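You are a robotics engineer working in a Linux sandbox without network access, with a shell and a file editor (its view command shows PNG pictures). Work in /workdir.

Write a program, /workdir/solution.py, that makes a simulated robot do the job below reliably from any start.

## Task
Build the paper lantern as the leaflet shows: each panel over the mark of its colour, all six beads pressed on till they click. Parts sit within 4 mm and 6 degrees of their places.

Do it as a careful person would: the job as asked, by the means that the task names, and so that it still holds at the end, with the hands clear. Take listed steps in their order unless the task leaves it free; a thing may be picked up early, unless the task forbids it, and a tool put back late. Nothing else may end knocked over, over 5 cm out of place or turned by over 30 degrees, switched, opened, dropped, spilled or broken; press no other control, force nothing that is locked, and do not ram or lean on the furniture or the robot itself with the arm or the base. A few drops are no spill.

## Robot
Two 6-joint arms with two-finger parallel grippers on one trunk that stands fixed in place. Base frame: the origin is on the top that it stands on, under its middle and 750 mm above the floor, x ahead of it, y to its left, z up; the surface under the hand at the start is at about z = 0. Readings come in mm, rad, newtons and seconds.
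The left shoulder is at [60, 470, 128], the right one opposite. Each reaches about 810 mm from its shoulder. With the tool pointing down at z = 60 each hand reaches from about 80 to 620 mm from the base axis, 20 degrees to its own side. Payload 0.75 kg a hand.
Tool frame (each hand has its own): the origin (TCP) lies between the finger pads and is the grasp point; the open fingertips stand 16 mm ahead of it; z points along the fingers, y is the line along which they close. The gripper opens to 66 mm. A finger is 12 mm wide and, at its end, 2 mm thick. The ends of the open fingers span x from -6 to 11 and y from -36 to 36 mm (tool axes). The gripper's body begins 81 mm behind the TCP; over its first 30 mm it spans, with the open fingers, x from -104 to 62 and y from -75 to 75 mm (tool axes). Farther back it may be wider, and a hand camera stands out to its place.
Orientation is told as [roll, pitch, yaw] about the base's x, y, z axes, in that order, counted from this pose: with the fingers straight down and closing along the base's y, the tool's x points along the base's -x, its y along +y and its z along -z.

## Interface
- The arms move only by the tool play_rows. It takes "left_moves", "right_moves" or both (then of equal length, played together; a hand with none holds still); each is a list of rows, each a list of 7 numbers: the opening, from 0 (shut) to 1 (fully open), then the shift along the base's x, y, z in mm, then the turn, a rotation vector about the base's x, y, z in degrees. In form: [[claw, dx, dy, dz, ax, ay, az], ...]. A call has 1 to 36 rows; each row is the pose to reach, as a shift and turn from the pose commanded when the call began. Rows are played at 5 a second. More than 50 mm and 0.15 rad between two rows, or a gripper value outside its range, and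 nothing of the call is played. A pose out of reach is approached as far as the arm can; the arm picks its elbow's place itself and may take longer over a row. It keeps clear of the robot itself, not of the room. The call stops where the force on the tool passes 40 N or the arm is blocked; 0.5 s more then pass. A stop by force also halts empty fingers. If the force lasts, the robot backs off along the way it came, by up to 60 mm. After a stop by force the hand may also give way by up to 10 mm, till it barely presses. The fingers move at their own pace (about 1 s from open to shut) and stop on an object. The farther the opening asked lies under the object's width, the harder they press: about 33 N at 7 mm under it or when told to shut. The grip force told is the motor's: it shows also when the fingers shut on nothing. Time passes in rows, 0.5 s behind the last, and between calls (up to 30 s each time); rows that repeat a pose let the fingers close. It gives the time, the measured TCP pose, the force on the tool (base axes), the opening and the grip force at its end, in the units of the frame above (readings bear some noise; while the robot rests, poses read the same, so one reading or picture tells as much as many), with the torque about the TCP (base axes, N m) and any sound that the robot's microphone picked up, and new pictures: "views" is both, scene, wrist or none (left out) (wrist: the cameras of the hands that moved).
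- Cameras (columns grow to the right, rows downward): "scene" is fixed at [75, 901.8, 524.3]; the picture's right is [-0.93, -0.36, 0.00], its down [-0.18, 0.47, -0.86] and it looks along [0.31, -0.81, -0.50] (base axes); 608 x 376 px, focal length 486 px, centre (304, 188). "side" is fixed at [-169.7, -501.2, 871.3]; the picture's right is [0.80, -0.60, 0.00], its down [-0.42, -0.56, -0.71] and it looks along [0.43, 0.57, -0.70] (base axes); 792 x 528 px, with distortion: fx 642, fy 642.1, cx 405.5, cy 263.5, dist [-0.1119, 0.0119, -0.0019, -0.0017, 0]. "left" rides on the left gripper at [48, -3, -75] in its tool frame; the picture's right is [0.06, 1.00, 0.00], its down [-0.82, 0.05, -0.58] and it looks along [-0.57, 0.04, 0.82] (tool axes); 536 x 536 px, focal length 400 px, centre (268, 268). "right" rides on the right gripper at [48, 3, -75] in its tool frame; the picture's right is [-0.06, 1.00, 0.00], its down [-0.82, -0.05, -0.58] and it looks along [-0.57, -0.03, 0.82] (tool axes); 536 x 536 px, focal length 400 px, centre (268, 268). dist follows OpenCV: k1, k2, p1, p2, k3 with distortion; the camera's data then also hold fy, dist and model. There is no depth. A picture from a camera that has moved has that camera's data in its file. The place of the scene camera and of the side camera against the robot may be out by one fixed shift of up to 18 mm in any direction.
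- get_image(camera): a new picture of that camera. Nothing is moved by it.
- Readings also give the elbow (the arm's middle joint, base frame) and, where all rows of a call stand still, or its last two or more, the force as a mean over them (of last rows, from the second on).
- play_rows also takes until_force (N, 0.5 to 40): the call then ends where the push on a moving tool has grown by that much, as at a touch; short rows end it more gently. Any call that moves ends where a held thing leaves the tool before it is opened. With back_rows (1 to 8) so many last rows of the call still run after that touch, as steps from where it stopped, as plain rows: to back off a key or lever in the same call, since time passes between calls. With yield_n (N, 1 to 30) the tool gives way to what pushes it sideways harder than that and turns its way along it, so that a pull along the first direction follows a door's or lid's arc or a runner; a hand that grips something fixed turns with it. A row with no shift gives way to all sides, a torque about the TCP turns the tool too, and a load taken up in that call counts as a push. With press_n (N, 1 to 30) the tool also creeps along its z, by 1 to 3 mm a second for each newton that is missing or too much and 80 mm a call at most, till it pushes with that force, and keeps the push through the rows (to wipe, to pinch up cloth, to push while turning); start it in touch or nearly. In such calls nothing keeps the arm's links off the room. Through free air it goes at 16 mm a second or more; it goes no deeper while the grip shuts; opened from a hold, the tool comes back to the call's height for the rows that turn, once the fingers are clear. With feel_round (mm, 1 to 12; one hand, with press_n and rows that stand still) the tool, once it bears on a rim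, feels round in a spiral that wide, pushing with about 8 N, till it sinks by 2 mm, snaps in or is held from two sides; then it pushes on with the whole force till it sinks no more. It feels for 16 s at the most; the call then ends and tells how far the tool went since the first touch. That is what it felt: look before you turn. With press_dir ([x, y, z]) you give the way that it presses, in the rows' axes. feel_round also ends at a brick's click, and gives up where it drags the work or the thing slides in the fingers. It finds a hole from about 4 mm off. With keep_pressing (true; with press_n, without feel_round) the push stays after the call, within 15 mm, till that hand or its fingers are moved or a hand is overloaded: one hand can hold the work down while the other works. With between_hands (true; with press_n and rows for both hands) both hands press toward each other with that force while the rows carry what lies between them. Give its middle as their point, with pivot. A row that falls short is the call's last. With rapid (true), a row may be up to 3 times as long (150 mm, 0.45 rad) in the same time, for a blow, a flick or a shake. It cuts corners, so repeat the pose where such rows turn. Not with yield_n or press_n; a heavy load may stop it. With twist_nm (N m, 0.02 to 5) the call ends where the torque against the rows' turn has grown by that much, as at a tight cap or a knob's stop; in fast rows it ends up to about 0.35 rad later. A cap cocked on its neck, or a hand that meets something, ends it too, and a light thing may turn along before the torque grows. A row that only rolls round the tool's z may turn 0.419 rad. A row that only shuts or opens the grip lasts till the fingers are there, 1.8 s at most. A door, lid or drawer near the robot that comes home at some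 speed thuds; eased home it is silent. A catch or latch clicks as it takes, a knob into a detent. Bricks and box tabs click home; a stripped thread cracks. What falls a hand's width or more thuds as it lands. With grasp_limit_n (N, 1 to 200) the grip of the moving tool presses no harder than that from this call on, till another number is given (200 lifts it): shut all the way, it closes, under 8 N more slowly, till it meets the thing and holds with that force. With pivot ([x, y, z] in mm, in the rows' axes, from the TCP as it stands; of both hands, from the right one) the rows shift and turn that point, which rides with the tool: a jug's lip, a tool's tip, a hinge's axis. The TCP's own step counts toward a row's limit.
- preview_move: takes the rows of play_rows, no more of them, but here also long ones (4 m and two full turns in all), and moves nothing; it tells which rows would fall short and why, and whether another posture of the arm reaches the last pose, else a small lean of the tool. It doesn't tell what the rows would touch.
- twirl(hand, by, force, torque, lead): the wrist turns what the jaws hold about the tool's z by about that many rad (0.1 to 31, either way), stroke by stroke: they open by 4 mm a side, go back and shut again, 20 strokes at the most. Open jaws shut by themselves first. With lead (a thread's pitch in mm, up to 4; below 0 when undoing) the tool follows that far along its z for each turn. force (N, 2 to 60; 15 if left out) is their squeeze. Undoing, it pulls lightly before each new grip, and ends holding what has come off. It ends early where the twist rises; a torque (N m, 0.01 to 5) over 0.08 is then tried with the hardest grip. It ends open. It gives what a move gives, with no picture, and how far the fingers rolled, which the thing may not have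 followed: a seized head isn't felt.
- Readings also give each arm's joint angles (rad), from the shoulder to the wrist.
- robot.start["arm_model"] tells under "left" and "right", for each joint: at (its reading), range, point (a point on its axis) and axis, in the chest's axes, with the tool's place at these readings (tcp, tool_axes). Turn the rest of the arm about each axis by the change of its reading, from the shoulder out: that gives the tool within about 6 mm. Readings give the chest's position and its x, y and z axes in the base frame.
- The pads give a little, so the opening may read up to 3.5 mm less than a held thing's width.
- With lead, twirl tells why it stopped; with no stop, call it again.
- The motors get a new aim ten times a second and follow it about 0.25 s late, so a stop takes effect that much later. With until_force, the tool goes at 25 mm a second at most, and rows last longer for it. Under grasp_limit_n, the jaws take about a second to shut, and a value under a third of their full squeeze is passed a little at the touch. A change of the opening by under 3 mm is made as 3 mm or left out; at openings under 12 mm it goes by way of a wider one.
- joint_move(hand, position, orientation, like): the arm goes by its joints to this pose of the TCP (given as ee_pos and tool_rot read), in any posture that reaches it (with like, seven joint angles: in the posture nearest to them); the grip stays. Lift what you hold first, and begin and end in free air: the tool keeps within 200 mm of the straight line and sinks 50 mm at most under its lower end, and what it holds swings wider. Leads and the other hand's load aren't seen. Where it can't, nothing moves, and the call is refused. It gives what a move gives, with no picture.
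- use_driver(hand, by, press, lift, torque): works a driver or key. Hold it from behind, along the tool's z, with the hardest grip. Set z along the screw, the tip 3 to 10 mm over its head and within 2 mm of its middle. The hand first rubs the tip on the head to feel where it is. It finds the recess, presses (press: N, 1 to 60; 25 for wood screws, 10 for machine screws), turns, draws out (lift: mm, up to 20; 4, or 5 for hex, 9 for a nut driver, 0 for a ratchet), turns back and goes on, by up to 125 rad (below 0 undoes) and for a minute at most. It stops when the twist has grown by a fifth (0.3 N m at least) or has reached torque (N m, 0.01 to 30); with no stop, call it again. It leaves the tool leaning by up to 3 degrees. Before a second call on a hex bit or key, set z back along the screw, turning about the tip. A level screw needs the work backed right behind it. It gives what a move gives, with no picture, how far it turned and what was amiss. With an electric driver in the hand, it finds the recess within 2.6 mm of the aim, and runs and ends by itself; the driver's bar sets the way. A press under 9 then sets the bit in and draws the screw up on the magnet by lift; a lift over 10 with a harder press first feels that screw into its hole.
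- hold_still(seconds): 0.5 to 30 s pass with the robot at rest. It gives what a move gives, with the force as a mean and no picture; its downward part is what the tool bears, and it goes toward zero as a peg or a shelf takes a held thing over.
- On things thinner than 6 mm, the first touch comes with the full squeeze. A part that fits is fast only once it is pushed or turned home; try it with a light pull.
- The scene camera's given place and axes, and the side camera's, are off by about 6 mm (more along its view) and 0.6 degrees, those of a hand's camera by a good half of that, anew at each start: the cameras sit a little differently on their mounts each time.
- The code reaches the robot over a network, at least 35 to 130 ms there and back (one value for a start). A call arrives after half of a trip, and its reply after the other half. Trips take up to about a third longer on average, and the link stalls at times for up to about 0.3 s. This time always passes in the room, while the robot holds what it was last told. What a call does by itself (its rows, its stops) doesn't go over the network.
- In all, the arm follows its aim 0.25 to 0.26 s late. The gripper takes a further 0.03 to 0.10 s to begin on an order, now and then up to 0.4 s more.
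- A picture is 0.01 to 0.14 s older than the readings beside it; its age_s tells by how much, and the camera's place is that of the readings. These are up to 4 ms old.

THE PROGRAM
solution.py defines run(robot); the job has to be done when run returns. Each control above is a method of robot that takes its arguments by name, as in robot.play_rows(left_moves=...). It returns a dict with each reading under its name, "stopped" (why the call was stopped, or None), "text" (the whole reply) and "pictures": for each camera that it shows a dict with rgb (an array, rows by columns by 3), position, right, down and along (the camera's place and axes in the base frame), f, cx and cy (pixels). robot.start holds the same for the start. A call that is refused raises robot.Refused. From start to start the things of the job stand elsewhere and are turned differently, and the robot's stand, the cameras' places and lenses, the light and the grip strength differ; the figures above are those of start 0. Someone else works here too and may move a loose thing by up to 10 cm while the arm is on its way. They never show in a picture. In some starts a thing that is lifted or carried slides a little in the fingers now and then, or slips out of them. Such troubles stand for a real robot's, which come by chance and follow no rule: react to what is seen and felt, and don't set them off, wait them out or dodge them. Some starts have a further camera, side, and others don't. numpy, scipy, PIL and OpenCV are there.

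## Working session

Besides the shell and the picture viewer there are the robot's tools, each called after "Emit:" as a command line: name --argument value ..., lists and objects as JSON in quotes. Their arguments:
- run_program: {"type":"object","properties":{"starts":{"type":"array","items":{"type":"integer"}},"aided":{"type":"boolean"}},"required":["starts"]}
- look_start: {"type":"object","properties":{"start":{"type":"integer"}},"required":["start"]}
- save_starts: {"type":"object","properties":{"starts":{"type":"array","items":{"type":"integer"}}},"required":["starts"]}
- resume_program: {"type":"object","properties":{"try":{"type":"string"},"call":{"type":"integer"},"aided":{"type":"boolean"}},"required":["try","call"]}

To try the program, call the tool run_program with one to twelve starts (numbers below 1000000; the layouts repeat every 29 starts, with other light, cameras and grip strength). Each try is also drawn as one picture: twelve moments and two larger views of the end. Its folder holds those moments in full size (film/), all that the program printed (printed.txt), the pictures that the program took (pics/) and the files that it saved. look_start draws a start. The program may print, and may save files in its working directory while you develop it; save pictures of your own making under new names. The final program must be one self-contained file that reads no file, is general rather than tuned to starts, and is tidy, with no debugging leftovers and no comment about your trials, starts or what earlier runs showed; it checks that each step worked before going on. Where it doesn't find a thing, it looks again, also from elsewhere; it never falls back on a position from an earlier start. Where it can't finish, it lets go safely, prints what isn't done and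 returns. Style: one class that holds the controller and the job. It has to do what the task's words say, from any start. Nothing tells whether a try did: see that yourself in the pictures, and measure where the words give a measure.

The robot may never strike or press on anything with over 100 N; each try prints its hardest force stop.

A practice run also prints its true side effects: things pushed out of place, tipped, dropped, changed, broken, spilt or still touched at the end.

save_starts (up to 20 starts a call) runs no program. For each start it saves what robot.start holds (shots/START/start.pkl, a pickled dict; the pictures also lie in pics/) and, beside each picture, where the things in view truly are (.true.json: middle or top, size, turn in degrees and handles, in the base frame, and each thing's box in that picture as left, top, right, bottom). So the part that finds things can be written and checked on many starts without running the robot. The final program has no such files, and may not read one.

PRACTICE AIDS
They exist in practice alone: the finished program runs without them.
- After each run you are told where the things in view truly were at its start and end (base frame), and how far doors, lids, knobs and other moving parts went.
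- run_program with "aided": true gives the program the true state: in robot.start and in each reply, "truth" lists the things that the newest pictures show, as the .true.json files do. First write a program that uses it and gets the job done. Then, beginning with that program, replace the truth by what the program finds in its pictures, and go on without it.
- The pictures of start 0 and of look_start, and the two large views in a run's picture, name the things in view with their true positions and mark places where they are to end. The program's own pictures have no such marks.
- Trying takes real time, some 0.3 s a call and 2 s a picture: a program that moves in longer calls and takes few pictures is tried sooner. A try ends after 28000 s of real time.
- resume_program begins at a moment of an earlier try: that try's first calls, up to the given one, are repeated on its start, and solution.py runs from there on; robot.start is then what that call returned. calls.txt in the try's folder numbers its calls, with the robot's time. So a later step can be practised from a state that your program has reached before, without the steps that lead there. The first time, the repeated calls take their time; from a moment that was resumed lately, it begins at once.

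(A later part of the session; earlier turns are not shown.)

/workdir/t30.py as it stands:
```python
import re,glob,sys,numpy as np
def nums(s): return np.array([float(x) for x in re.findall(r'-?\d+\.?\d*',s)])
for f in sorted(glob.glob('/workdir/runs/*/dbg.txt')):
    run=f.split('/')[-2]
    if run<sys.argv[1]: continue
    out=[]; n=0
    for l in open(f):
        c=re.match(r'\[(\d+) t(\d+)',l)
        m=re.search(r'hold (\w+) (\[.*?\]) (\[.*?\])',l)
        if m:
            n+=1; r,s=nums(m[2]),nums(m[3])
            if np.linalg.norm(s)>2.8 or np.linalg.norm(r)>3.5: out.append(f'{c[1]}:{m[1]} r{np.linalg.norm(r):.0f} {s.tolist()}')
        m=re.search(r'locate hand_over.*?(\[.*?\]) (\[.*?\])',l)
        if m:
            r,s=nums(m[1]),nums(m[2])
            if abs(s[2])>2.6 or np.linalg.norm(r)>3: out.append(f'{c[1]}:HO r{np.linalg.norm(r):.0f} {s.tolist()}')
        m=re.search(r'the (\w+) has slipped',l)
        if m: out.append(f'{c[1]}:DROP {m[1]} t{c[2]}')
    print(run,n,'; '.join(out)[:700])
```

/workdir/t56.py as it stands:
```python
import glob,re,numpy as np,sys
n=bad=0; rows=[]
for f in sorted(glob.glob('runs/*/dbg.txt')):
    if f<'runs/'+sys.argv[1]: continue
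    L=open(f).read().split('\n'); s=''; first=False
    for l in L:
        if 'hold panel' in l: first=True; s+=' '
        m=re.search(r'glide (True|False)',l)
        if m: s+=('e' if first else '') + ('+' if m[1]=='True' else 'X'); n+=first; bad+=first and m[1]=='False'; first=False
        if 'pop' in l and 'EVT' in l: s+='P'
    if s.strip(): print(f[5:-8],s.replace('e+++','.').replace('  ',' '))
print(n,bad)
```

```bash
cd /workdir && cat src/f_job.py src/z_tail.py
```

```text
    # ------------------------------------------------------------ the steps

    def on_base(self, seats):
        return [self.base.frame @ seat for seat in seats]

    def vacant(self, kind, places):
        """Of these places on the base, the one without such a part that is farthest from the left shoulder."""
        taken = [part.seat[:2, 3] for part in self.seated(kind)]
        places = [place for place in places if all(np.linalg.norm(place[:2] - spot) > 25 for spot in taken)]
        return max(places, key=lambda place: np.linalg.norm(apply(self.base.frame, place) - self.shoulder(self.left)))

    def find(self, kind, survey, colour=None):
        """The loose part of a kind that is nearest to the base, or another after a failure; looks if none is known."""
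        for look in (False, True):
            if look:
                survey()
            parts = [part for part in self.loose(kind) if part.colour == colour]
            if parts:
                parts.sort(key=lambda part: apart(part.frame, self.base.frame) * (1 + tilt_of(part.frame) / 45))
                return parts[self.failures // 2 % len(parts)]
        raise RuntimeError(f"no {kind} found")

    def set_post(self):
        arm = self.left
        hole = self.vacant("post", [POST_CIRCLE * level(k * np.pi / 3) + HOLE_FLOOR * UP for k in range(6)])
        seats = [yawed(turn, hole) for turn in ALL_ROUND]
        if not arm.held:
            post = self.find("post", self.survey_posts)
            if tilt_of(post.frame) > 15:
                self.take_fallen_post(post, self.on_base(seats))
            else:
                holds = [(lean / 2, all_round(round_grasp(136, lean, 16))) for lean in (0, 10, 20)]
                self.take(arm, post, self.plan(arm, post, holds, self.on_base(seats))[1], 60, 45)
        looks = [(300, 0, 55)] if tilt_of(arm.hold) < 155 else []
        self.leave(arm, self.put(arm, seats, *looks))
        if looks:
            self.park(self.right)

    def set_candle(self):
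        arm = self.left
        seats = [yawed(turn, BASE_TOP * UP) for turn in np.radians(np.arange(0, 360, 5))]
        if not arm.held:
            holds = [(cost, all_round(round_grasp(46, lean, 16, 0))) for cost, lean in enumerate((22, 30, -15))]
            self.take_upright(self.find("candle", self.survey_board), holds, self.on_base(seats), 60)
        self.leave(arm, self.put(arm, seats))

    def set_roof(self):
        seats = [yawed(k * np.pi / 3, (HOLE_FLOOR + POST_SHOULDER) * UP) for k in range(6)]
        if not self.left.held and not self.right.held:
            self.park(self.left)
            self.survey_roof()
            self.survey_panels()
            holds = [(lean / 4, all_round(round_grasp(37, lean, 16, 0))) for lean in range(0, 70, 10)]
            plans = [(*self.plan(arm, self.roof, holds, self.on_base(seats)), arm) for arm in self.arms]
            _, grasp, arm = max(plans, key=lambda plan: plan[0])
            self.take(arm, self.roof, grasp, 70, 40)
        arm = self.left if self.left.held else self.right
        self.leave(arm, self.put(arm, seats, (350, -20, 55), (350, 25, 55)))
        self.park(self.right)
        views = self.see(self.left, self.roof.frame[:3, 3], (230, -40, 25), (230, 40, 25))
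        fit = self.fit(self.roof, views, None, (7, 4, 2), (0.05, 0.05, 0.02, 3, 3, 9))
        self.roof.seat, self.roof.frame = inverse(self.base.frame) @ fit.frame, fit.frame

    def set_bead(self):
        arm = self.left
        pin = self.vacant("bead", [apply(self.roof.seat, POST_CIRCLE * level(k * np.pi / 3) + ROOF_THICK * UP)
                                   for k in range(6)])
        seats = [yawed(turn, pin) for turn in ALL_ROUND]
        if not arm.held:
            holds = [(abs(lean) / 4, all_round(round_grasp(5, lean, 0), 5)) for lean in (0, 10, 20, -10, -20)]
            self.take_upright(self.find("bead", self.survey_board), holds, self.on_base(seats), 45)
        wanted = self.clicks + 1
        seat, bead = self.put(arm, seats), arm.held
        self.press_home(arm, (14, 20, 26, 32), wanted)
        self.leave(arm, seat)
        for _ in range(3):
            if self.clicks < wanted:
                self.thumb(bead, (20, 30, 38, 46))

    def press_home(self, arm, forces, wanted):
        """Presses harder and harder till so many beads have clicked."""
        for force in forces:
            if self.clicks < wanted:
                self.push(arm, force)

    def thumb(self, bead, forces):
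        """Presses on top of a bead with the shut fingertips."""
        arm, wanted = self.left, self.clicks + 1
        holds = [(lean / 4, all_round(round_grasp(19, lean, 0))) for lean in (0, 10, 20)]
        touch = self.plan(arm, bead, holds, None)[1]
        if touch is None:
            raise RuntimeError("no room to press the bead")
        arm.claw = KINDS["bead"].spread / OPENING
        self.go(arm, raised(bead.frame @ touch, 40))
        tool = self.locate(bead, [self.look(arm)], (0.01, 0.01, 0.01, 4, 4, 1)).frame @ touch
        self.grip(arm, 0)
        self.settle(arm, raised(tool, 6), -UP, 16 * UP)
        self.slide(arm, raised(tool, -1), step=3.0, touching=True)
        self.press_home(arm, forces, wanted)
        self.slide(arm, raised(tool, 40))
        self.grip(arm, KINDS["bead"].spread)

    def press_beads(self):
        """Presses on one bead after the other till all have clicked."""
        for forces, bead in itertools.product(((22, 32), (38, 46)), self.seated("bead")):
            if self.clicks < 6:
                self.thumb(bead, forces)
        if self.clicks < 6:
            raise RuntimeError("a bead does not click")

    def set_panel(self):
        colour = ("red", "yellow", "green")[len(self.seated("panel")) // 2]
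        place = self.vacant("panel", [SLOT_APOTHEM * level(side_angle(side)) for side in range(6)
                                      if self.colours[side] == colour])
        if not self.left.held and not self.right.held:
            self.park(self.left)
            self.take_panel(colour)
        if self.left.held and (self.left.pinch is not KINDS["panel"] or self.left.hold[2, 2] > -0.85):
            self.hand_over(self.left, EDGE, [grasp for _, grasps in self.edge_holds() for grasp in grasps])
        if self.right.held:
            self.hand_over(self.right, KINDS["panel"], [self.tab_grasp(offset, 15, 0.0, 4) for offset in (12, 15, 4)])
        self.insert_panel(np.arctan2(place[1], place[0]))

    # ------------------------------------------------------------ panels

    @staticmethod
    def tab_grasp(offset, lean, roll, depth):
        """A hand on a panel's tab, this far along it and leaning out over the nearer end."""
        return backed(tool_pose((0, offset, 143), -np.sign(offset) * np.pi / 2, np.radians(lean), roll), 16 - depth)

    @staticmethod
    def edge_holds():
        """Costs and grasps on a long edge of a panel."""
        return [(16 + abs(lean - 90) / 10 + abs(height - 70) / 10,
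                 [backed(tool_pose((0, -12, height), np.pi / 2, np.radians(lean), roll), 16) for roll in (np.pi, 0)])
                for height in (70, 45, 95) for lean in (90, 110, 70, 130, 50)]

    @staticmethod
    def wide_holds(cost, heights, depths, leans):
        """Costs and grasps across a panel's width, with the fingertips so deep beyond its middle."""
        return [(cost - depth + abs(lean - 90) / 10,
                 [backed(tool_pose(height * UP, 0, np.radians(lean), roll), 16 - depth)
                  for height in heights for roll in (0, np.pi)]) for depth in depths for lean in leans]

    def take_panel(self, colour):
        """Takes a panel of this colour: by a corner of its tab or, if it has fallen, wherever there is room."""
        self.find("panel", self.survey_panels, colour)
        ways = ((KINDS["panel"], [(abs(lean - 50), [self.tab_grasp(-21, lean, np.pi, 11)]) for lean in (50, 58, 44)]),
                (EDGE, self.edge_holds()), (TAB_ENDS, self.wide_holds(24, [150], (8, 4, 0), range(45, 136, 15))),
                (SIDES, self.wide_holds(30, (115, 70, 25), (7, 3, 1), range(60, 121, 15))))
        panels, plans = [panel for panel in self.loose("panel") if panel.colour == colour], []
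        for panel, turn, arm, (pinch, holds) in itertools.product(panels, (0, np.pi), self.arms, ways):
            if pinch is KINDS["panel"] or tilt_of(panel.frame) > 12:
                frame, panel.frame, panel.pinch = panel.frame, panel.frame @ yawed(turn), pinch
                score, grasp = self.plan(arm, panel, holds, None)
                luck = self.random.normal(0, 4) * (self.failures > 1)
                plans.append((score - 15 * (arm is self.left) + luck, grasp, arm, panel, panel.frame, pinch))
                panel.frame = frame
        _, grasp, arm, panel, panel.frame, panel.pinch = max(plans, key=lambda plan: plan[0])
        self.take(arm, panel, grasp, 50, 45)

    def meeting_pose(self, giver, grasp):
        """The panel's pose at which both hands have most room, the other one with this grasp; or None."""
        taker, other, best, best_score = self.other(giver), inverse(giver.hold), None, 10.0
        across = unit(grasp[:3, 2] - other[:3, 2]) * np.sign(self.shoulder(giver)[1])
        up = -unit(grasp[:3, 2] + other[:3, 2])
        between = pose([np.cross(across, up), across, up]) @ pose(None, -(grasp[:3, 3] + other[:3, 3]) / 2)
        for x, y, z, turn, roll in itertools.product((150, 200, 250), (-110, -60, -10, 40), (300, 340),
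                                                     (-0.4, -0.2, 0, 0.2, 0.4), (0.3, 0, -0.3)):
            frame = yawed(turn, (x, y, z)) @ pose(rotation((roll, 0, 0))) @ between
            postures = [self.posture(giver, frame @ other, spare=2.0), self.posture(taker, frame @ grasp, spare=2.0)]
            if all(q is not None for q in postures):
                room = min(self.clearances(giver, postures[0]).min(),
                           self.room(taker, self.balls(taker, postures[1])).min(), 35)
                score = room + 10 * min(q[2] for q in postures) - 5 * sum(abs(q[3]) for q in postures)
                if score > best_score:
                    best, best_score = frame, score
        return best

    def hand_over(self, giver, pinch, grasps):
        """Passes the panel to the other hand, which takes it with the first of these grasps that has room."""
        taker, panel = self.other(giver), giver.held
        self.park(taker)

        def room(option):
            grasp, hold = option
            theirs = placed_balls(hand_balls(round(giver.pinch.spread)), inverse(hold))
            ours = np.vstack([placed_balls(hand_balls(round(pinch.spread)), backed(grasp, back))
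                              for back in (0, 25, 55)])
            return min((cdist(ours[:, :3], theirs[:, :3]) - ours[:, 3:] - theirs[:, 3]).min(), 3)

        options = [(grasp, giver.hold @ yawed(turn)) for grasp in grasps for turn in (0, np.pi)]
        for grasp, giver.hold in sorted((option for option in options if room(option) > -2), key=room, reverse=True):
            frame = self.meeting_pose(giver, grasp)
            if frame is not None:
                break
        else:
            raise RuntimeError("no room to pass the panel over")
        self.go(giver, frame @ inverse(giver.hold))
        taker.claw, panel.pinch = pinch.spread / OPENING, pinch
        self.go(taker, backed(panel.frame @ grasp, 55))
        fit = self.locate(panel, [self.look(taker)], (0.03, 0.05, 0.03, 4, 4, 4), backed(self.tool(giver), -12))
        if fit.share < 0.3:
            raise RuntimeError(f"the {taker.name} camera does not see the panel")
        giver.hold, panel.frame = inverse(self.tool(giver)) @ fit.frame, fit.frame
        self.close_on(taker, panel, fit.frame @ grasp)
        self.release(giver, -60 * self.tool(giver)[:3, 2])
        self.grip(giver, OPENING)

    def way_in(self, angle, flip, lean):
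        """A panel's poses from over a slot to its seat, leaning out of its plane at first.

        One corner goes in first and is drawn against its end of the slot, which leaves room for the other."""
        slot = (self.roof.frame @ yawed(angle - np.round(yaw_of(self.roof.seat) * 3 / np.pi) * np.pi / 3)
                @ yawed(flip, (SLOT_APOTHEM, 0, ROOF_THICK)))
        return [slot @ pose(rotation((0, np.radians(lean) * max(1 - depth / 90, 0), 0)))
                @ pose(rotation((-np.radians(tip), 0, 0)), (0, along, -depth))
                for depth, along, tip in ((-44, -6, 12), (-24, -6, 12), (-14, -3, 12), (-2, 3, 12), (2.5, 4.5, 4),
                                          (9, 4, 3), (17, 1, 1), (40, 0, 0), (65, 0, 0), (90, 0, 0), (120, 0, 0),
                                          (137, 0, 0))]

    def glide(self, arm, frames, step):
        """Takes what is held through these poses, in touch with things; False if it stays behind."""
        path = [arm.q]
        for frame in frames:
            path += self.line(arm, frame @ inverse(arm.hold), path[-1], step) or path[-1:]
        return self.follow(arm, path[1:], touching=True) and arm.held.frame[2, 3] - frames[-1][2, 3] < 4.5

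    def insert_panel(self, angle):
        """Slides the panel down through the roof's slot at this angle into the base's."""
        arm, panel = self.left, self.left.held
        scores = {(flip, lean): self.fitness(arm, [frame @ inverse(arm.hold) for frame in way[:1] + way[6:-1]],
                                             panel)[0] - abs(lean) / 3
                  for flip in (0, np.pi) for lean in range(-16, 17, 4) for way in [self.way_in(angle, flip, lean)]}
        manner = max(scores, key=scores.get)
        self.go(arm, self.way_in(angle, *manner)[0] @ inverse(arm.hold))
        for _ in range(3):
            self.slide(arm, self.way_in(angle, *manner)[1] @ inverse(arm.hold))
            self.aim(arm, (300, 35, 62), (300, -20, 62))
            way = self.way_in(angle, *manner)
            self.settle(arm, way[2] @ inverse(arm.hold), unit((way[3] - way[2])[:3, 3]), arm.hold[:3, 3], within=0.8)
            if self.glide(arm, way[3:7], 2.5):
                break
        else:
            self.slide(arm, way[0] @ inverse(arm.hold))
            raise RuntimeError("the panel does not enter the roof")
        self.glide(arm, way[7:-1], 10.0)
        pivot = way[-1] @ pose(None, 137 * UP)
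        for along, across in ((-1, 0), (-3, 0), (1.5, 0), (-1, 2.5), (-1, -2.5), (-5, 0), (4, 0), (1, 2.5), (-3, -2.5)):
            swing = pivot @ pose(rotation((along / 128, -across / 128, 0))) @ inverse(pivot)
            if self.glide(arm, [swing @ way[-2], swing @ way[-1]], 5.0):
                return self.leave(arm, inverse(self.base.frame) @ way[-1])
            self.glide(arm, [swing @ way[-2]], 5.0)
        self.glide(arm, way[-3::-1], 10.0)
        raise RuntimeError("the panel does not enter the base")

    # ------------------------------------------------------------ the job

    def missing(self):
        """The steps of the leaflet that are not done yet, in their order."""
        steps = (("post", 6, self.set_post), ("candle", 1, self.set_candle), ("roof", 1, self.set_roof),
                 ("bead", 6, self.set_bead), ("panel", 6, self.set_panel))
        return ([(kind, step) for kind, count, step in steps if len(self.seated(kind)) < count]
                + [("click", self.press_beads)] * (self.clicks < 6))

    def recover(self, kind):
        """After a failed step: raises the hands, and doubts where the parts of that kind and the base are."""
        for arm in self.arms:
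            self.send(arm, [arm.command])
            room = self.clearances(arm, arm.q)
            path = self.line(arm, raised(self.tool(arm), 60)) or self.line(arm, raised(self.tool(arm), 30))
            if room.min() < 50 and path and self.clearances(arm, path[-1])[0] > min(room[0], 10):
                self.follow(arm, path)
            if not arm.held and arm.claw < 1:
                self.grip(arm, OPENING)
        if self.left.held and kind in ("bead", "candle") and self.failures % 2 == 0:
            self.put_back(self.left)
        if not self.left.held and not self.right.held:
            self.forget([part for part in self.loose(kind) if part is not self.roof])
        if self.calibrated and (self.doubted or self.failures == 3):
            self.find_lantern()

    def finish(self):
        """Sets down what a hand still holds, clears the hands and tells what is not done."""
        for arm in self.arms:
            try:
                if arm.held:
                    self.put_back(arm)
                self.park(arm)
            except self.troubles as trouble:
                self.report(trouble)
        undone = [f"the {kind}" + "s" * (kind not in ("candle", "roof")) for kind, _ in self.missing()]
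        print("Not done: " + ", ".join(undone) if undone else "The lantern is built.")

    def build(self):
        while self.missing() and self.failures < 8:
            kind, step = self.missing()[0]
            try:
                if self.failures:
                    self.recover(kind)
                if not self.calibrated:
                    self.start_up()
                    self.survey_base()
                step()
                self.failures = 0
            except self.troubles as trouble:
                self.failures += 1
                self.report(trouble)
        self.finish()

    def report(self, trouble):
        print("Trouble:", trouble)


def run(robot):
    LanternBuilder(robot).build()
```

Emit:
run_program --starts '[138,140,143,144]' --aided true

```text
start 138: the program ran to its end; ended at 1355 s after 756 calls; force stops 0; side effects: none; picture: runs/065_start138/film.png
truly, at the start (base frame, mm): lantern base middle [236.0, 171.0, 20.0], turned -19.0 degrees; bamboo post middle [470.0, 505.0, 90.0], turned -90.0 degrees; bamboo post middle [470.0, 430.0, 90.0], turned -90.0 degrees; bamboo post middle [470.0, 355.0, 90.0], turned -90.0 degrees; bamboo post middle [410.0, 505.0, 90.0], turned -90.0 degrees; bamboo post middle [410.0, 430.0, 90.0], turned -90.0 degrees; bamboo post middle [410.0, 355.0, 90.0], turned -90.0 degrees; battery candle middle [294.0, 433.0, 42.0], turned -180.0 degrees; lantern roof middle [206.0, -87.0, 30.0], turned -1.0 degrees; red lantern panel middle [489.0, -35.0, 84.0], turned -90.0 degrees; yellow lantern panel middle [443.0, -35.0, 84.0], turned -90.0 degrees; green lantern panel middle [397.0, -35.0, 84.0], turned -90.0 degrees; red lantern panel middle [443.0, -125.0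, 84.0], turned -90.0 degrees; yellow lantern panel middle [397.0, -125.0, 84.0], turned -90.0 degrees; green lantern panel middle [489.0, -125.0, 84.0], turned -90.0 degrees; gold bead middle [428.0, 467.0, 18.0], turned -48.0 degrees
truly, at the end (base frame, mm): lantern base middle [236.0, 171.0, 20.0], turned -19.0 degrees; bamboo post middle [220.0, 252.0, 90.0], turned -129.0 degrees; bamboo post middle [298.0, 226.0, 90.0], turned -129.0 degrees; bamboo post middle [314.0, 145.0, 90.0], turned -128.0 degrees; bamboo post middle [158.0, 198.0, 90.0], turned -169.0 degrees; bamboo post middle [174.0, 118.0, 90.0], turned -169.0 degrees; bamboo post middle [252.0, 91.0, 90.0], turned -135.0 degrees; battery candle middle [235.0, 171.0, 66.0], turned 128.0 degrees; lantern roof middle [236.0, 172.0, 174.0], turned 41.0 degrees; red lantern panel middle [260.0, 239.0, 100.0], turned -19.0 degrees; yellow lantern panel middle [189.0, 226.0, 100.0], turned -139.0 degrees; green lantern panel middle [306.0, 185.0, 100.0], turned -79.0 degrees; red lantern panel middle [213.0, 104.0, 100.0], turned -19.0 degrees; yellow lantern panel middle [282.0, 119.0, 100.0], turned -139.0 degrees; green lantern panel middle [166.0, 158.0, 100.0], turned -79.0 degrees; gold bead middle [298.0, 226.0, 170.0], turned -135.0 degrees
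The lantern is built.

start 140: the program ran to its end; ended at 1552 s after 866 calls; force stops 10, the hardest at 47 N; side effects: none; picture: runs/065_start140/film.png
truly, at the start (base frame, mm): lantern base middle [293.0, 169.0, 20.0], turned -88.0 degrees; bamboo post middle [450.0, 505.0, 90.0], turned -91.0 degrees; bamboo post middle [449.0, 430.0, 90.0], turned -91.0 degrees; bamboo post middle [449.0, 355.0, 90.0], turned -91.0 degrees; bamboo post middle [390.0, 505.0, 90.0], turned -91.0 degrees; bamboo post middle [389.0, 430.0, 90.0], turned -91.0 degrees; bamboo post middle [389.0, 355.0, 90.0], turned -91.0 degrees; battery candle middle [220.0, 334.0, 42.0], turned 78.0 degrees; lantern roof middle [201.0, -132.0, 30.0], turned -155.0 degrees; red lantern panel middle [489.0, -35.0, 84.0], turned -90.0 degrees; yellow lantern panel middle [443.0, -35.0, 84.0], turned -90.0 degrees; green lantern panel middle [397.0, -35.0, 84.0], turned -90.0 degrees; red lantern panel middle [443.0, -125.0, 84.0], turned -90.0 degrees; yellow lantern panel middle [397.0, -125.0, 84.0], turned -90.0 degrees; green lantern panel middle [489.0, -125.0, 84.0], turned -90.0 degrees; gold bead middle [270.0, 390.0, 18.0], turned -45.0 degrees
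truly, at the end (base frame, mm): lantern base middle [288.0, 175.0, 20.0], turned -89.0 degrees; bamboo post middle [217.0, 214.0, 90.0], turned -139.0 degrees; bamboo post middle [218.0, 132.0, 90.0], turned -159.0 degrees; bamboo post middle [289.0, 92.0, 90.0], turned -141.0 degrees; bamboo post middle [287.0, 256.0, 90.0], turned -140.0 degrees; bamboo post middle [359.0, 216.0, 90.0], turned -140.0 degrees; bamboo post middle [360.0, 134.0, 90.0], turned -119.0 degrees; battery candle middle [289.0, 174.0, 66.0], turned 174.0 degrees; lantern roof middle [288.0, 174.0, 174.0], turned -150.0 degrees; red lantern panel middle [217.0, 173.0, 100.0], turned -89.0 degrees; yellow lantern panel middle [322.0, 236.0, 100.0], turned -29.0 degrees; green lantern panel middle [324.0, 113.0, 100.0], turned 31.0 degrees; red lantern panel middle [359.0, 175.0, 100.0], turned -90.0 degrees; yellow lantern panel middle [253.0, 113.0, 100.0], turned -29.0 degrees; green lantern panel middle [253.0, 235.0, 100.0], turned 30.0 degrees; gold bead middle [360.0, 134.0, 170.0], turned -76.0 degrees
Trouble 149 the candle is not where it was
Trouble 224 out of reach
The lantern is built.

start 143: the program ran to its end; ended at 1486 s after 927 calls; force stops 0; side effects: none; picture: runs/065_start143/film.png
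truly, at the start (base frame, mm): lantern base middle [230.0, 154.0, 20.0], turned 5.0 degrees; bamboo post middle [470.0, 505.0, 90.0], turned -90.0 degrees; bamboo post middle [470.0, 430.0, 90.0], turned -90.0 degrees; bamboo post middle [470.0, 355.0, 90.0], turned -90.0 degrees; bamboo post middle [410.0, 505.0, 90.0], turned -90.0 degrees; bamboo post middle [410.0, 430.0, 90.0], turned -90.0 degrees; bamboo post middle [410.0, 355.0, 90.0], turned -90.0 degrees; battery candle middle [285.0, 389.0, 42.0], turned 155.0 degrees; lantern roof middle [225.0, -170.0, 30.0], turned 20.0 degrees; red lantern panel middle [480.0, -57.0, 84.0], turned -92.0 degrees; yellow lantern panel middle [434.0, -56.0, 84.0], turned -92.0 degrees; green lantern panel middle [388.0, -54.0, 84.0], turned -92.0 degrees; red lantern panel middle [431.0, -146.0, 84.0], turned -92.0 degrees; yellow lantern panel middle [385.0, -144.0, 84.0], turned -92.0 degrees; green lantern panel middle [477.0, -147.0, 84.0], turned -92.0 degrees; gold bead middle [424.0, 553.0, 9.0], turned 12.0 degrees
truly, at the end (base frame, mm): lantern base middle [230.0, 154.0, 20.0], turned 5.0 degrees; bamboo post middle [183.0, 222.0, 90.0], turned -145.0 degrees; bamboo post middle [148.0, 147.0, 90.0], turned -165.0 degrees; bamboo post middle [195.0, 80.0, 90.0], turned -146.0 degrees; bamboo post middle [265.0, 229.0, 90.0], turned -145.0 degrees; bamboo post middle [312.0, 161.0, 90.0], turned -145.0 degrees; bamboo post middle [277.0, 87.0, 90.0], turned -125.0 degrees; battery candle middle [229.0, 153.0, 66.0], turned 112.0 degrees; lantern roof middle [230.0, 154.0, 174.0], turned 5.0 degrees; red lantern panel middle [224.0, 225.0, 100.0], turned 4.0 degrees; yellow lantern panel middle [166.0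, 184.0, 100.0], turned -115.0 degrees; green lantern panel middle [171.0, 114.0, 100.0], turned -55.0 degrees; red lantern panel middle [236.0, 84.0, 100.0], turned 4.0 degrees; yellow lantern panel middle [294.0, 124.0, 100.0], turned -115.0 degrees; green lantern panel middle [288.0, 196.0, 100.0], turned -55.0 degrees; gold bead middle [183.0, 222.0, 170.0], turned 19.0 degrees
Trouble 245 the bead is not where it was
Trouble 317 the bead is not where it was
The lantern is built.

start 144: the program ran to its end; ended at 1304 s after 712 calls; force stops 0; side effects: none; picture: runs/065_start144/film.png
truly, at the start (base frame, mm): lantern base middle [276.0, 177.0, 20.0], turned -75.0 degrees; bamboo post middle [470.0, 505.0, 90.0], turned -90.0 degrees; bamboo post middle [470.0, 430.0, 90.0], turned -90.0 degrees; bamboo post middle [470.0, 355.0, 90.0], turned -90.0 degrees; bamboo post middle [410.0, 505.0, 90.0], turned -90.0 degrees; bamboo post middle [410.0, 430.0, 90.0], turned -90.0 degrees; bamboo post middle [410.0, 355.0, 90.0], turned -90.0 degrees; battery candle middle [265.0, 447.0, 42.0], turned 20.0 degrees; lantern roof middle [275.0, -108.0, 30.0], turned -91.0 degrees; red lantern panel middle [480.0, -66.0, 84.0], turned -91.0 degrees; yellow lantern panel middle [434.0, -66.0, 84.0], turned -91.0 degrees; green lantern panel middle [388.0, -65.0, 84.0], turned -91.0 degrees; red lantern panel middle [433.0, -156.0, 84.0], turned -91.0 degrees; yellow lantern panel middle [387.0, -155.0, 84.0], turned -91.0 degrees; green lantern panel middle [479.0, -156.0, 84.0], turned -91.0 degrees; gold bead middle [279.0, 330.0, 18.0], turned 153.0 degrees
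truly, at the end (base frame, mm): lantern base middle [276.0, 178.0, 20.0], turned -74.0 degrees; bamboo post middle [254.0, 257.0, 90.0], turned -124.0 degrees; bamboo post middle [333.0, 236.0, 90.0], turned -129.0 degrees; bamboo post middle [355.0, 157.0, 90.0], turned -128.0 degrees; bamboo post middle [196.0, 198.0, 90.0], turned -145.0 degrees; bamboo post middle [218.0, 119.0, 90.0], turned -145.0 degrees; bamboo post middle [298.0, 98.0, 90.0], turned -143.0 degrees; battery candle middle [276.0, 177.0, 66.0], turned -23.0 degrees; lantern roof middle [275.0, 178.0, 174.0], turned -75.0 degrees; red lantern panel middle [207.0, 158.0, 100.0], turned -75.0 degrees; yellow lantern panel middle [294.0, 246.0, 100.0], turned -14.0 degrees; green lantern panel middle [326.0, 127.0, 100.0], turned -135.0 degrees; red lantern panel middle [344.0, 196.0, 100.0], turned -75.0 degrees; yellow lantern panel middle [259.0, 109.0, 100.0], turned -14.0 degrees; green lantern panel middle [225.0, 227.0, 100.0], turned -135.0 degrees; gold bead middle [298.0, 98.0, 170.0], turned 46.0 degrees
Trouble 285 the bead is not where it was
The lantern is built.
```

```bash
cd /workdir && python3 t56.py 065; python3 t30.py 065; grep -n -i "stop\|Trouble" runs/065_start140/dbg.txt | grep -v PRV | cut -c1-200 | head -40; cat lg.sh
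```

```text
065_start138  . e++X+X+X+X+X++ . . . .
065_start140 P . . . . e++X+X++ eX e++X+X++
065_start143  . . . . . .
065_start144  . .  .  . e++X+X++ .
25 1
065_start138 20 395:bead r5 [0.6, -0.6, -0.1]; 575:HO r1 [-1.7, -1.2, 3.4]; 670:panel r2 [-1.4, 0.5, 2.7]
065_start140 24 207:candle r6 [-4.7, -0.0, -2.2]; 217:candle r6 [-2.2, 0.6, -5.0]; 233:candle r6 [4.0, -1.1, -4.5]; 382:bead r5 [-0.4, 0.3, 1.1]; 487:bead r5 [0.1, 0.5, 0.0]; 611:bead r3 [2.2, 0.3, -2.3]; 689:panel r3 [-0.0, 1.5, 4.3]; 724:panel r1 [-1.5, 0.6, 3.2]; 839:panel r3 [-1.3, 1.6, 3.7]
065_start143 22 288:bead r5 [0.8, 0.7, -0.6]; 365:bead r1 [1.3, 0.7, -5.0]; 619:bead r4 [0.0, 0.7, 1.3]; 640:bead r5 [-0.4, 0.5, 1.2]; 738:panel r1 [-2.1, 1.2, 2.7]
065_start144 20 60:post r1 [-0.5, -0.8, 2.8]; 318:bead r4 [1.0, -0.8, 1.1]; 376:bead r5 [1.1, -0.6, 0.2]; 408:bead r5 [-0.1, -0.9, 2.0]; 476:bead r5 [-0.3, -0.9, 0.6]; 556:panel r1 [-1.7, -0.4, 2.5]; 592:panel r2 [-0.4, 1.5, 2.7]
87:[149 t263 v42] TROUBLE the candle is not where it was take_upright:1751 < set_candle:1814 < build:2074
103:EVT 215 339.1 stopped in row 3 (left hand): the force on the tool passed its limit at 40 N (the readings are from after the stop); the commanded pose is now the measured one ['stopped in row 3 (le
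110:EVT 221 347.5 stopped in row 5 (left hand): the force on the tool passed its limit at 42 N (the readings are from after the stop); the commanded pose is now the measured one ['stopped in row 5 (le
111:EVT 222 349.2 stopped in row 6 (left hand): the force on the tool passed its limit at 45 N (the readings are from after the stop); the commanded pose is now the measured one ['stopped in row 6 (le
112:EVT 223 350.6 stopped in row 5 (left hand): the force on the tool passed its limit at 43 N (the readings are from after the stop); the commanded pose is now the measured one ['stopped in row 5 (le
113:EVT 224 352.0 stopped in row 4 (left hand): the force on the tool passed its limit at 47 N (the readings are from after the stop); the commanded pose is now the measured one ['stopped in row 4 (le
115:[224 t352 v53] TROUBLE out of reach slide:1055 < lower:1606 < put:1626 < set_candle:1815 < build:2074
121:EVT 234 366.5 stopped in row 6 (left hand): the force on the tool passed its limit at 40 N (the readings are from after the stop); the commanded pose is now the measured one ['stopped in row 6 (le
122:EVT 235 368.1 stopped in row 5 (left hand): the force on the tool passed its limit at 45 N (the readings are from after the stop); the commanded pose is now the measured one ['stopped in row 5 (le
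123:EVT 236 369.6 stopped in row 5 (left hand): the force on the tool passed its limit at 46 N (the readings are from after the stop); the commanded pose is now the measured one ['stopped in row 5 (le
124:EVT 237 371.1 stopped in row 5 (left hand): the force on the tool passed its limit at 46 N (the readings are from after the stop); the commanded pose is now the measured one ['stopped in row 5 (le
126:EVT 238 372.8 stopped in row 5 (left hand): the force on the tool passed its limit at 42 N (the readings are from after the stop); the commanded pose is now the measured one ['stopped in row 5 (le
#!/bin/bash
# lg.sh RUN FROM TO [exclude-regex]
awk -v a=$2 -v b=$3 '{n=$1; if(n=="EVT"||n=="PRV") n=$2; gsub(/\[/,"",n); if(n+0>=a && n+0<=b) print}' /workdir/runs/$1/dbg.txt | grep -v "${4:-CHECKPOINT}" | sed 's/ t[0-9]* v/ v/; s/  */ /g' | cut -c1-${W:-125}
```

View /workdir/runs/065_start140/film.png

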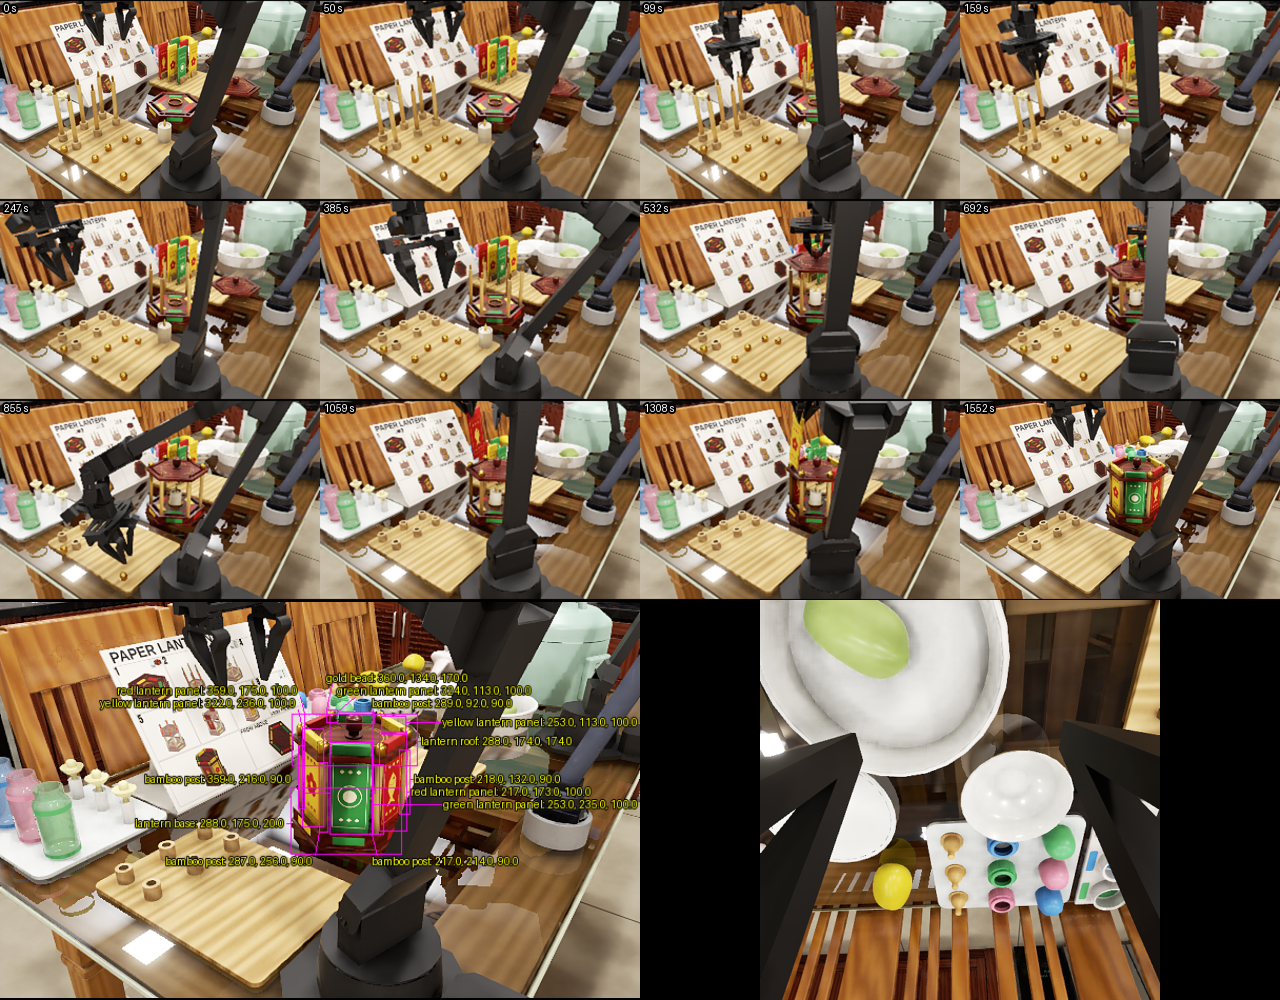

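```bash
cd /workdir && W=190 ./lg.sh 065_start140 140 262 | grep -v ^PRV; cat devrun.py
```

```text
[149 v42] identify candle False [473.7 468.1 11. ] tilt 0
[149 v42] TROUBLE the candle is not where it was take_upright:1751 < set_candle:1814 < build:2074
[152 v42] grip left 66.0 -> 65.5 0.0
[163 v47] fit board 5 share 0.72 good 256 [0. 0. 0.1] [ 0. 0. -0.]
[173 v50] identify candle True [215.1 337.6 8.8] tilt 0
[189 v50] plan left candle [215. 338. 9.] score -0.2 lean 22 cpu 5.8
[193 v51] locate take candle 1 share 0.79 good 96 [-0. 0. -0.] [ 0.4 0.1 -0. ]
[196 v51] settle 0.86 in 3
[197 v51] slide lag [-0.4 0.8 0.5] [1.3, 0.0, 2.8] open 53.6
[198 v51] grip left 0 -> 36.4 32.8
[207 v52] fit base 1 share 0.56 good 85 [-0. 0. 0.1] [-0.3 -0.4 0. ]
[207 v52] locate check_hold candle 1 share 0.16 good 18 [ 0.7 -1. 0. ] [0.5 0.5 3.2]
[207 v52] locate check_hold candle 1 share 0.19 good 20 [4.8 2.4 0. ] [-0.3 0.2 -0.6]
[207 v52] locate check_hold candle 1 share 0.20 good 20 [0.2 0.4 0.1] [-0.2 0.4 1.7]
[207 v52] hold candle [-1.4 5.8 0.5] [-4.7 -0. -2.2] open 36.4
[214 v52] settle 2.95 in 7
EVT 215 339.1 stopped in row 3 (left hand): the force on the tool passed its limit at 40 N (the readings are from after the stop); the commanded pose is now the measured one ['stopped in row
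[215 v52] slide lag [ 2.1 -2.6 16.5] [-0.8, 1.1, 0.5] open 36.4
[217 v53] fit base 1 share 0.54 good 69 [-0. 0. -0.1] [ 0.1 0. -0.1]
[217 v53] locate check_hold candle 1 share 0.24 good 25 [3.1 2.5 0.1] [-2.1 3.4 4.6]
[217 v53] locate check_hold candle 1 share 0.22 good 23 [-1.1 -0.5 0. ] [ 0. -0.1 0.6]
[217 v53] locate check_hold candle 1 share 0.28 good 27 [ 2.4 2.1 -0.1] [-0.3 0.4 0.5]
[217 v53] hold candle [ 0.8 5.9 -0.6] [-2.2 0.6 -5. ] open 36.4
EVT 221 347.5 stopped in row 5 (left hand): the force on the tool passed its limit at 42 N (the readings are from after the stop); the commanded pose is now the measured one ['stopped in row
EVT 222 349.2 stopped in row 6 (left hand): the force on the tool passed its limit at 45 N (the readings are from after the stop); the commanded pose is now the measured one ['stopped in row
EVT 223 350.6 stopped in row 5 (left hand): the force on the tool passed its limit at 43 N (the readings are from after the stop); the commanded pose is now the measured one ['stopped in row
EVT 224 352.0 stopped in row 4 (left hand): the force on the tool passed its limit at 47 N (the readings are from after the stop); the commanded pose is now the measured one ['stopped in row
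[224 v53] settle 5.69 in 7
[224 v53] TROUBLE out of reach slide:1055 < lower:1606 < put:1626 < set_candle:1815 < build:2074
[233 v54] locate check_hold candle 1 share 0.19 good 19 [ 2.7 -1.5 0. ] [-1.5 -1.8 1.3]
[233 v54] locate check_hold candle 1 share 0.24 good 24 [-0.1 1.2 0.3] [-1.4 -1.9 -0. ]
[233 v54] locate check_hold candle 1 share 0.25 good 24 [ 3. -1.7 0. ] [ 0.6 0.9 -0.2]
[233 v54] hold candle [-2.3 -5.3 1. ] [ 4. -1.1 -4.5] open 36.4
EVT 234 366.5 stopped in row 6 (left hand): the force on the tool passed its limit at 40 N (the readings are from after the stop); the commanded pose is now the measured one ['stopped in row
EVT 235 368.1 stopped in row 5 (left hand): the force on the tool passed its limit at 45 N (the readings are from after the stop); the commanded pose is now the measured one ['stopped in row
EVT 236 369.6 stopped in row 5 (left hand): the force on the tool passed its limit at 46 N (the readings are from after the stop); the commanded pose is now the measured one ['stopped in row
EVT 237 371.1 stopped in row 5 (left hand): the force on the tool passed its limit at 46 N (the readings are from after the stop); the commanded pose is now the measured one ['stopped in row
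[237 v54] settle 2.11 in 4
EVT 238 372.8 stopped in row 5 (left hand): the force on the tool passed its limit at 42 N (the readings are from after the stop); the commanded pose is now the measured one ['stopped in row
[238 v54] slide lag [ 4.4 -2.8 14.8] [-2.4, 0.9, 3.0] open 36.7
[239 v54] grip left 54.0 -> 54.0 0.0
[251 v59] fit board 5 share 0.70 good 227 [ 0. 0. -0.] [ 0.2 -0.3 -0.1]
"""dev wrapper: logging + checkpoints"""
import sys, pickle, numpy as np, time, traceback, shutil
import lantern
from lantern import *
np.set_printoptions(suppress=True,linewidth=170,precision=2)
def repinch(p): return next((q for q in [*KINDS.values(),EDGE,TAB_ENDS,SIDES] if p is not None and q.width==p.width and q.spread==p.spread),p)
class Spy:
    def __init__(s,r): s._r=r; s.start=r.start; s.Refused=r.Refused; s.calls=0; s.truth=r.start.get('truth'); s.events=[]
    def __getattr__(s,n):
        f=getattr(s._r,n)
        def g(**k):
            s.calls+=1; o=f(**k)
            if o.get('truth'): s.truth=o['truth']
            extra=[l for l in o['text'].split('\n') if not l.startswith(('left_','right_','time','chest','taken','pictures')) and 'joints allow' not in l]
            extra=[l for l in extra if not l.startswith('stops so far')]
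            if n=='preview_move' and 'fall short' in o['text']: s.say('PRV',s.calls,len(list(k.values())[0]),o['text'][21:110].replace('\n',' '))
            if n!='preview_move' and (o.get('stopped') or extra): s.events.append((s.calls,o.get('stopped'),extra)); s.say('EVT',s.calls,o.get('time'),o.get('stopped'),extra)
            return o
        return g
    def say(s,*a):
        with open('dbg.txt','a') as f: print(*a,file=f)
class Dev(LanternBuilder):
    def __init__(s,robot,state=None):
        shutil.copy('/workdir/lantern.py','lantern_used.py')
        r=Spy(robot); s.views=[]
        if state is None and robot.start['time']>0:
            import glob,os
            for f in sorted(glob.glob('/workdir/runs/*/*.pkl'),reverse=True):
                if os.path.basename(f) in('views.pkl','log.pkl') or f<'/workdir/runs/014': continue
                d=pickle.load(open(f,'rb'))['reply']
                if abs(d['time']-robot.start['time'])<1.2 and np.allclose(d['left_ee_pos'],robot.start['left_ee_pos'],atol=2.5) and np.allclose(d['right_ee_pos'],robot.start['right_ee_pos'],atol=2.5): state=f[14:]; break
            assert state,'no checkpoint'
        if state is None: super().__init__(r)
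        else:
            s.__dict__.update(pickle.load(open('/workdir/runs/'+state,'rb'))); s.robot=r; r.calls=s.calls0; s.views=[]; s.read(robot.start)
            s.random=np.random.default_rng(0); s.clicks=s.__dict__.get('clicks',len(s.seated('bead'))); s.failures=s.__dict__.get('failures',0); s.doubted=False; s.decoys=s.__dict__.get("decoys",[]); s.colours=s.colours and tuple(s.colours)
            for p in s.parts: p.shape=SHAPES[p.kind]; p.origin=getattr(p,"origin",p.frame); p.pinch=repinch(getattr(p,"pinch",KINDS.get(p.kind)))
            for a in s.arms: a.pinch=repinch(getattr(a,"pinch",a.held and a.held.pinch))
            s.fell=s.__dict__.get("fell",np.zeros(3)); s.troubles=(RuntimeError,ValueError,cv2.error,robot.Refused)
    def note(s,*a): s.robot.say(f"[{s.robot.calls} t{s.reply['time']:.0f} v{len(s.views)}]",*[np.round(x,2) if isinstance(x,(float,np.ndarray,np.floating)) else x for x in a])
    def look(s,arm):
        v=super().look(arm); w=dict(v); w['arm']=None; w['hand']=arm.name; w['soft']=None; w['free']=np.packbits(v['free']); w['truth']=s.robot.truth; w['call']=s.robot.calls; w['tool']=s.tool(arm); w['opening']=arm.opening; w['parts']=[(p.kind,p.frame) for p in s.parts]; w['held']=[(a.held.kind,s.tool(a)@a.hold) for a in s.arms if a.held]; s.views.append(w); v['n']=len(s.views)-1; return v
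    quiet=False
    def fit(s,part,views,frame=None,*a,**k):
        f=super().fit(part,views,frame,*a,**k)
        if part is not None and not s.quiet:
            g=gap(part.frame,f.frame); s.note('  fit',part.kind,len(views),'share %.2f good %.0f'%(f.share,f.good),np.degrees(g[:3]).round(1),g[3:].round(1))
        return f
    def hush(s,name,*a,**k):
        q=s.quiet; s.quiet=True
        try: return getattr(LanternBuilder,name)(s,*a,**k)
        finally: s.quiet=q
    def identify(s,part,*a,**k):
        r=s.hush('identify',part,*a,**k); s.note('identify',part.kind,r,part.frame[:3,3].round(1),'tilt %.0f'%tilt_of(part.frame)); return r
    def identify_fallen(s,arm,part,spot):
        r=s.hush('identify_fallen',arm,part,spot); s.note('identify_fallen',arm.name,spot.round(),r,apply(part.frame,KINDS[part.kind].middle*UP).round(),part.frame[:3,2],[(t['centre'],t['yaw'],t.get('tilt')) for t in s.truth(part.colour or part.kind) if t.get('tilt',0)>10]); return r
    def sight_base(s,v): r=s.hush('sight_base',v); return r or bool(s.note('NO BASE'))
    def sight_roof(s,v,*a): r=s.hush('sight_roof',v,*a); return r or bool(s.note('NO ROOF'))
    def settle(s,arm,*a,**k):
        c=s.robot.calls; m=super().settle(arm,*a,**k); s.note('  settle %.2f in %d'%(m,s.robot.calls-c)); return m
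    def slide(s,arm,target,*a,**k):
        r=super().slide(arm,target,*a,**k)
        if k.get('touching'): s.note('  slide lag',(s.tool(arm)-target)[:3,3].round(1),s.reply[arm.name+'_ft_force'],'open',arm.opening)
        return r
    def glide(s,arm,tools,*a,**k):
        r=super().glide(arm,tools,*a,**k); s.note('  glide',r,(s.tool(arm)-tools[-1])[:3,3].round(1),s.reply[arm.name+'_ft_force'],'open',arm.opening); return r
    def push(s,arm,force,*a): super().push(arm,force,*a); s.note('  push',force,(inverse(s.roof.frame)@arm.held.frame)[:3,3].round(1) if arm.held else s.tool(arm)[:3,3],s.reply[arm.name+'_ft_force'],'open',arm.opening)
    def grip(s,arm,w,**k):
        r=super().grip(arm,w,**k); s.note('  grip',arm.name,w,'->',r,s.reply[arm.name+'_grasp_force']); return r
    def plan(s,arm,part,*a,**k):
        t=time.process_time(); r=super().plan(arm,part,*a,**k); r[1] is None and part.kind=='panel' or s.note('plan',arm.name,part.kind,part.frame[:3,3].round(),'score %.1f'%r[0],'lean',r[1] is not None and round(180-tilt_of(r[1])),'cpu %.1f'%(time.process_time()-t)); return r
    def report(s,trouble): s.note('TROUBLE',trouble,where(traceback.format_exc())); print('Trouble',s.robot.calls,trouble); s.mark('t%d'%s.robot.calls); s.failures+=4*(s.failures>=4)
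    def missing(s):
        n=sum(p.seat is not None for p in s.parts)
        if n!=s.__dict__.get('done',-1): s.done=n; s.mark('s%02d'%n); pickle.dump(s.views,open('views.pkl','wb'))
        return super().missing()
    def check_hold(s,arm,views):
        old=arm.hold; super().check_hold(arm,views); d=arm.hold@inverse(old)
        s.note('  hold',arm.held.kind,np.degrees(rotvec(d)).round(1),(apply(d,(0,0,12))-(0,0,12)).round(1),'open',arm.opening)
    def locate(s,part,views,*a,**k):
        f=s.hush('locate',part,views,*a,**k); g=gap(part.frame,f.frame)
        s.note('  locate',sys._getframe(1).f_code.co_name,part.kind,len(views),'share %.2f good %.0f'%(f.share,f.good),np.degrees(g[:3]).round(1),g[3:].round(1)); return f
    def truth(s,name): return [t for t in s.robot.truth or [] if name in t['name']]
    def mark(s,name):
        s.calls0=s.robot.calls; s.note('CHECKPOINT',name)
        pickle.dump({k:v for k,v in s.__dict__.items() if k not in('robot','views','troubles')},open(name+'.pkl','wb'))
    def dump(s):
        s.mark('end'); pickle.dump(s.views,open('views.pkl','wb'))
def where(tb): return ' < '.join(reversed([l.split(' in ')[-1].strip()+':'+l.split('line ')[1].split(',')[0] for l in tb.split('\n') if l.startswith('  File') and 'devrun' not in l]))
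def main(robot,f=lambda b:b.build(),state=None,cls=Dev):
    b=cls(robot,state)
    try: f(b)
    except Exception: tb=traceback.format_exc(); print(tb[-120:]); b.note(' < '.join(reversed([l.split(' in ')[-1].strip()+':'+l.split('line ')[1].split(',')[0] for l in tb.split('\n') if l.startswith('  File')])),tb.split('\n')[-2])
    finally: b.dump()

class Dropper(Dev):
    """practice only: lets the held part fall during a chosen move. drops = [(caller name, hand, kind, share of the move)]"""
    drops=[]
    def send(s,arm,commands):
        names=[]; f=sys._getframe(1)
        while f: names.append(f.f_code.co_name); f=f.f_back
        if Dropper.drops and arm.held and len(commands)>4 :
            name,hand,kind,share,*least=Dropper.drops[0]
            if name in names and hand==arm.name and kind==arm.held.kind and not s.other(arm).held and len(s.seated(kind))>=sum(least):
                Dropper.drops.pop(0); held=arm.held
                super().send(arm,commands[:max(1,int(len(commands)*share))])
                s.note('LET FALL',kind,held.frame[:3,3].round(),'tilt %.0f'%tilt_of(held.frame))
                arm.held=None; s.grip(arm,arm.pinch.spread); s.grip(arm,0); arm.held=held; s.check_grip(arm)
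        return super().send(arm,commands)
def dropping(robot,drops,f=lambda b:b.build(),state=None):
    Dropper.drops=list(drops); main(robot,f,state,Dropper)
def until(n):
    """build till so many parts are seated"""
    def f(b):
        m=b.missing
        b.missing=lambda: m() if sum(p.seat is not None for p in b.parts)<n else []
        b.finish=lambda: None
        b.failures=0
        b.mark=lambda name: None
        b.build()
    return f
```

```bash
cd /workdir && cat t40.py; python3 t40.py 065_start140 51 52 53 54; W=190 ./lg.sh 065_start140 238 275 | grep -v ^PRV
```

```text
from dev import *
from lantern import *
import re
run=sys.argv[1]; V=views(run); ims=[]
for i in map(int,sys.argv[2:]):
    v=pic(V[i]); im=v['rgb'].copy()
    for k,F in v['parts']:
        if k in('panel','post') : im=draw(v,seen_from(v,lambda e:outline(SHAPES[k],e,3),F),col=(255,0,255),im=im)
    cv2.putText(im,str(i),(5,20),0,.7,(0,255,255),2); ims.append(im)
sheet(ims,'a',3 if len(ims)!=4 else 4,.75)
EVT 238 372.8 stopped in row 5 (left hand): the force on the tool passed its limit at 42 N (the readings are from after the stop); the commanded pose is now the measured one ['stopped in row
[238 v54] slide lag [ 4.4 -2.8 14.8] [-2.4, 0.9, 3.0] open 36.7
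[239 v54] grip left 54.0 -> 54.0 0.0
[251 v59] fit board 5 share 0.70 good 227 [ 0. 0. -0.] [ 0.2 -0.3 -0.1]
[263 v62] identify candle True [199.8 354.5 8.6] tilt 0
```

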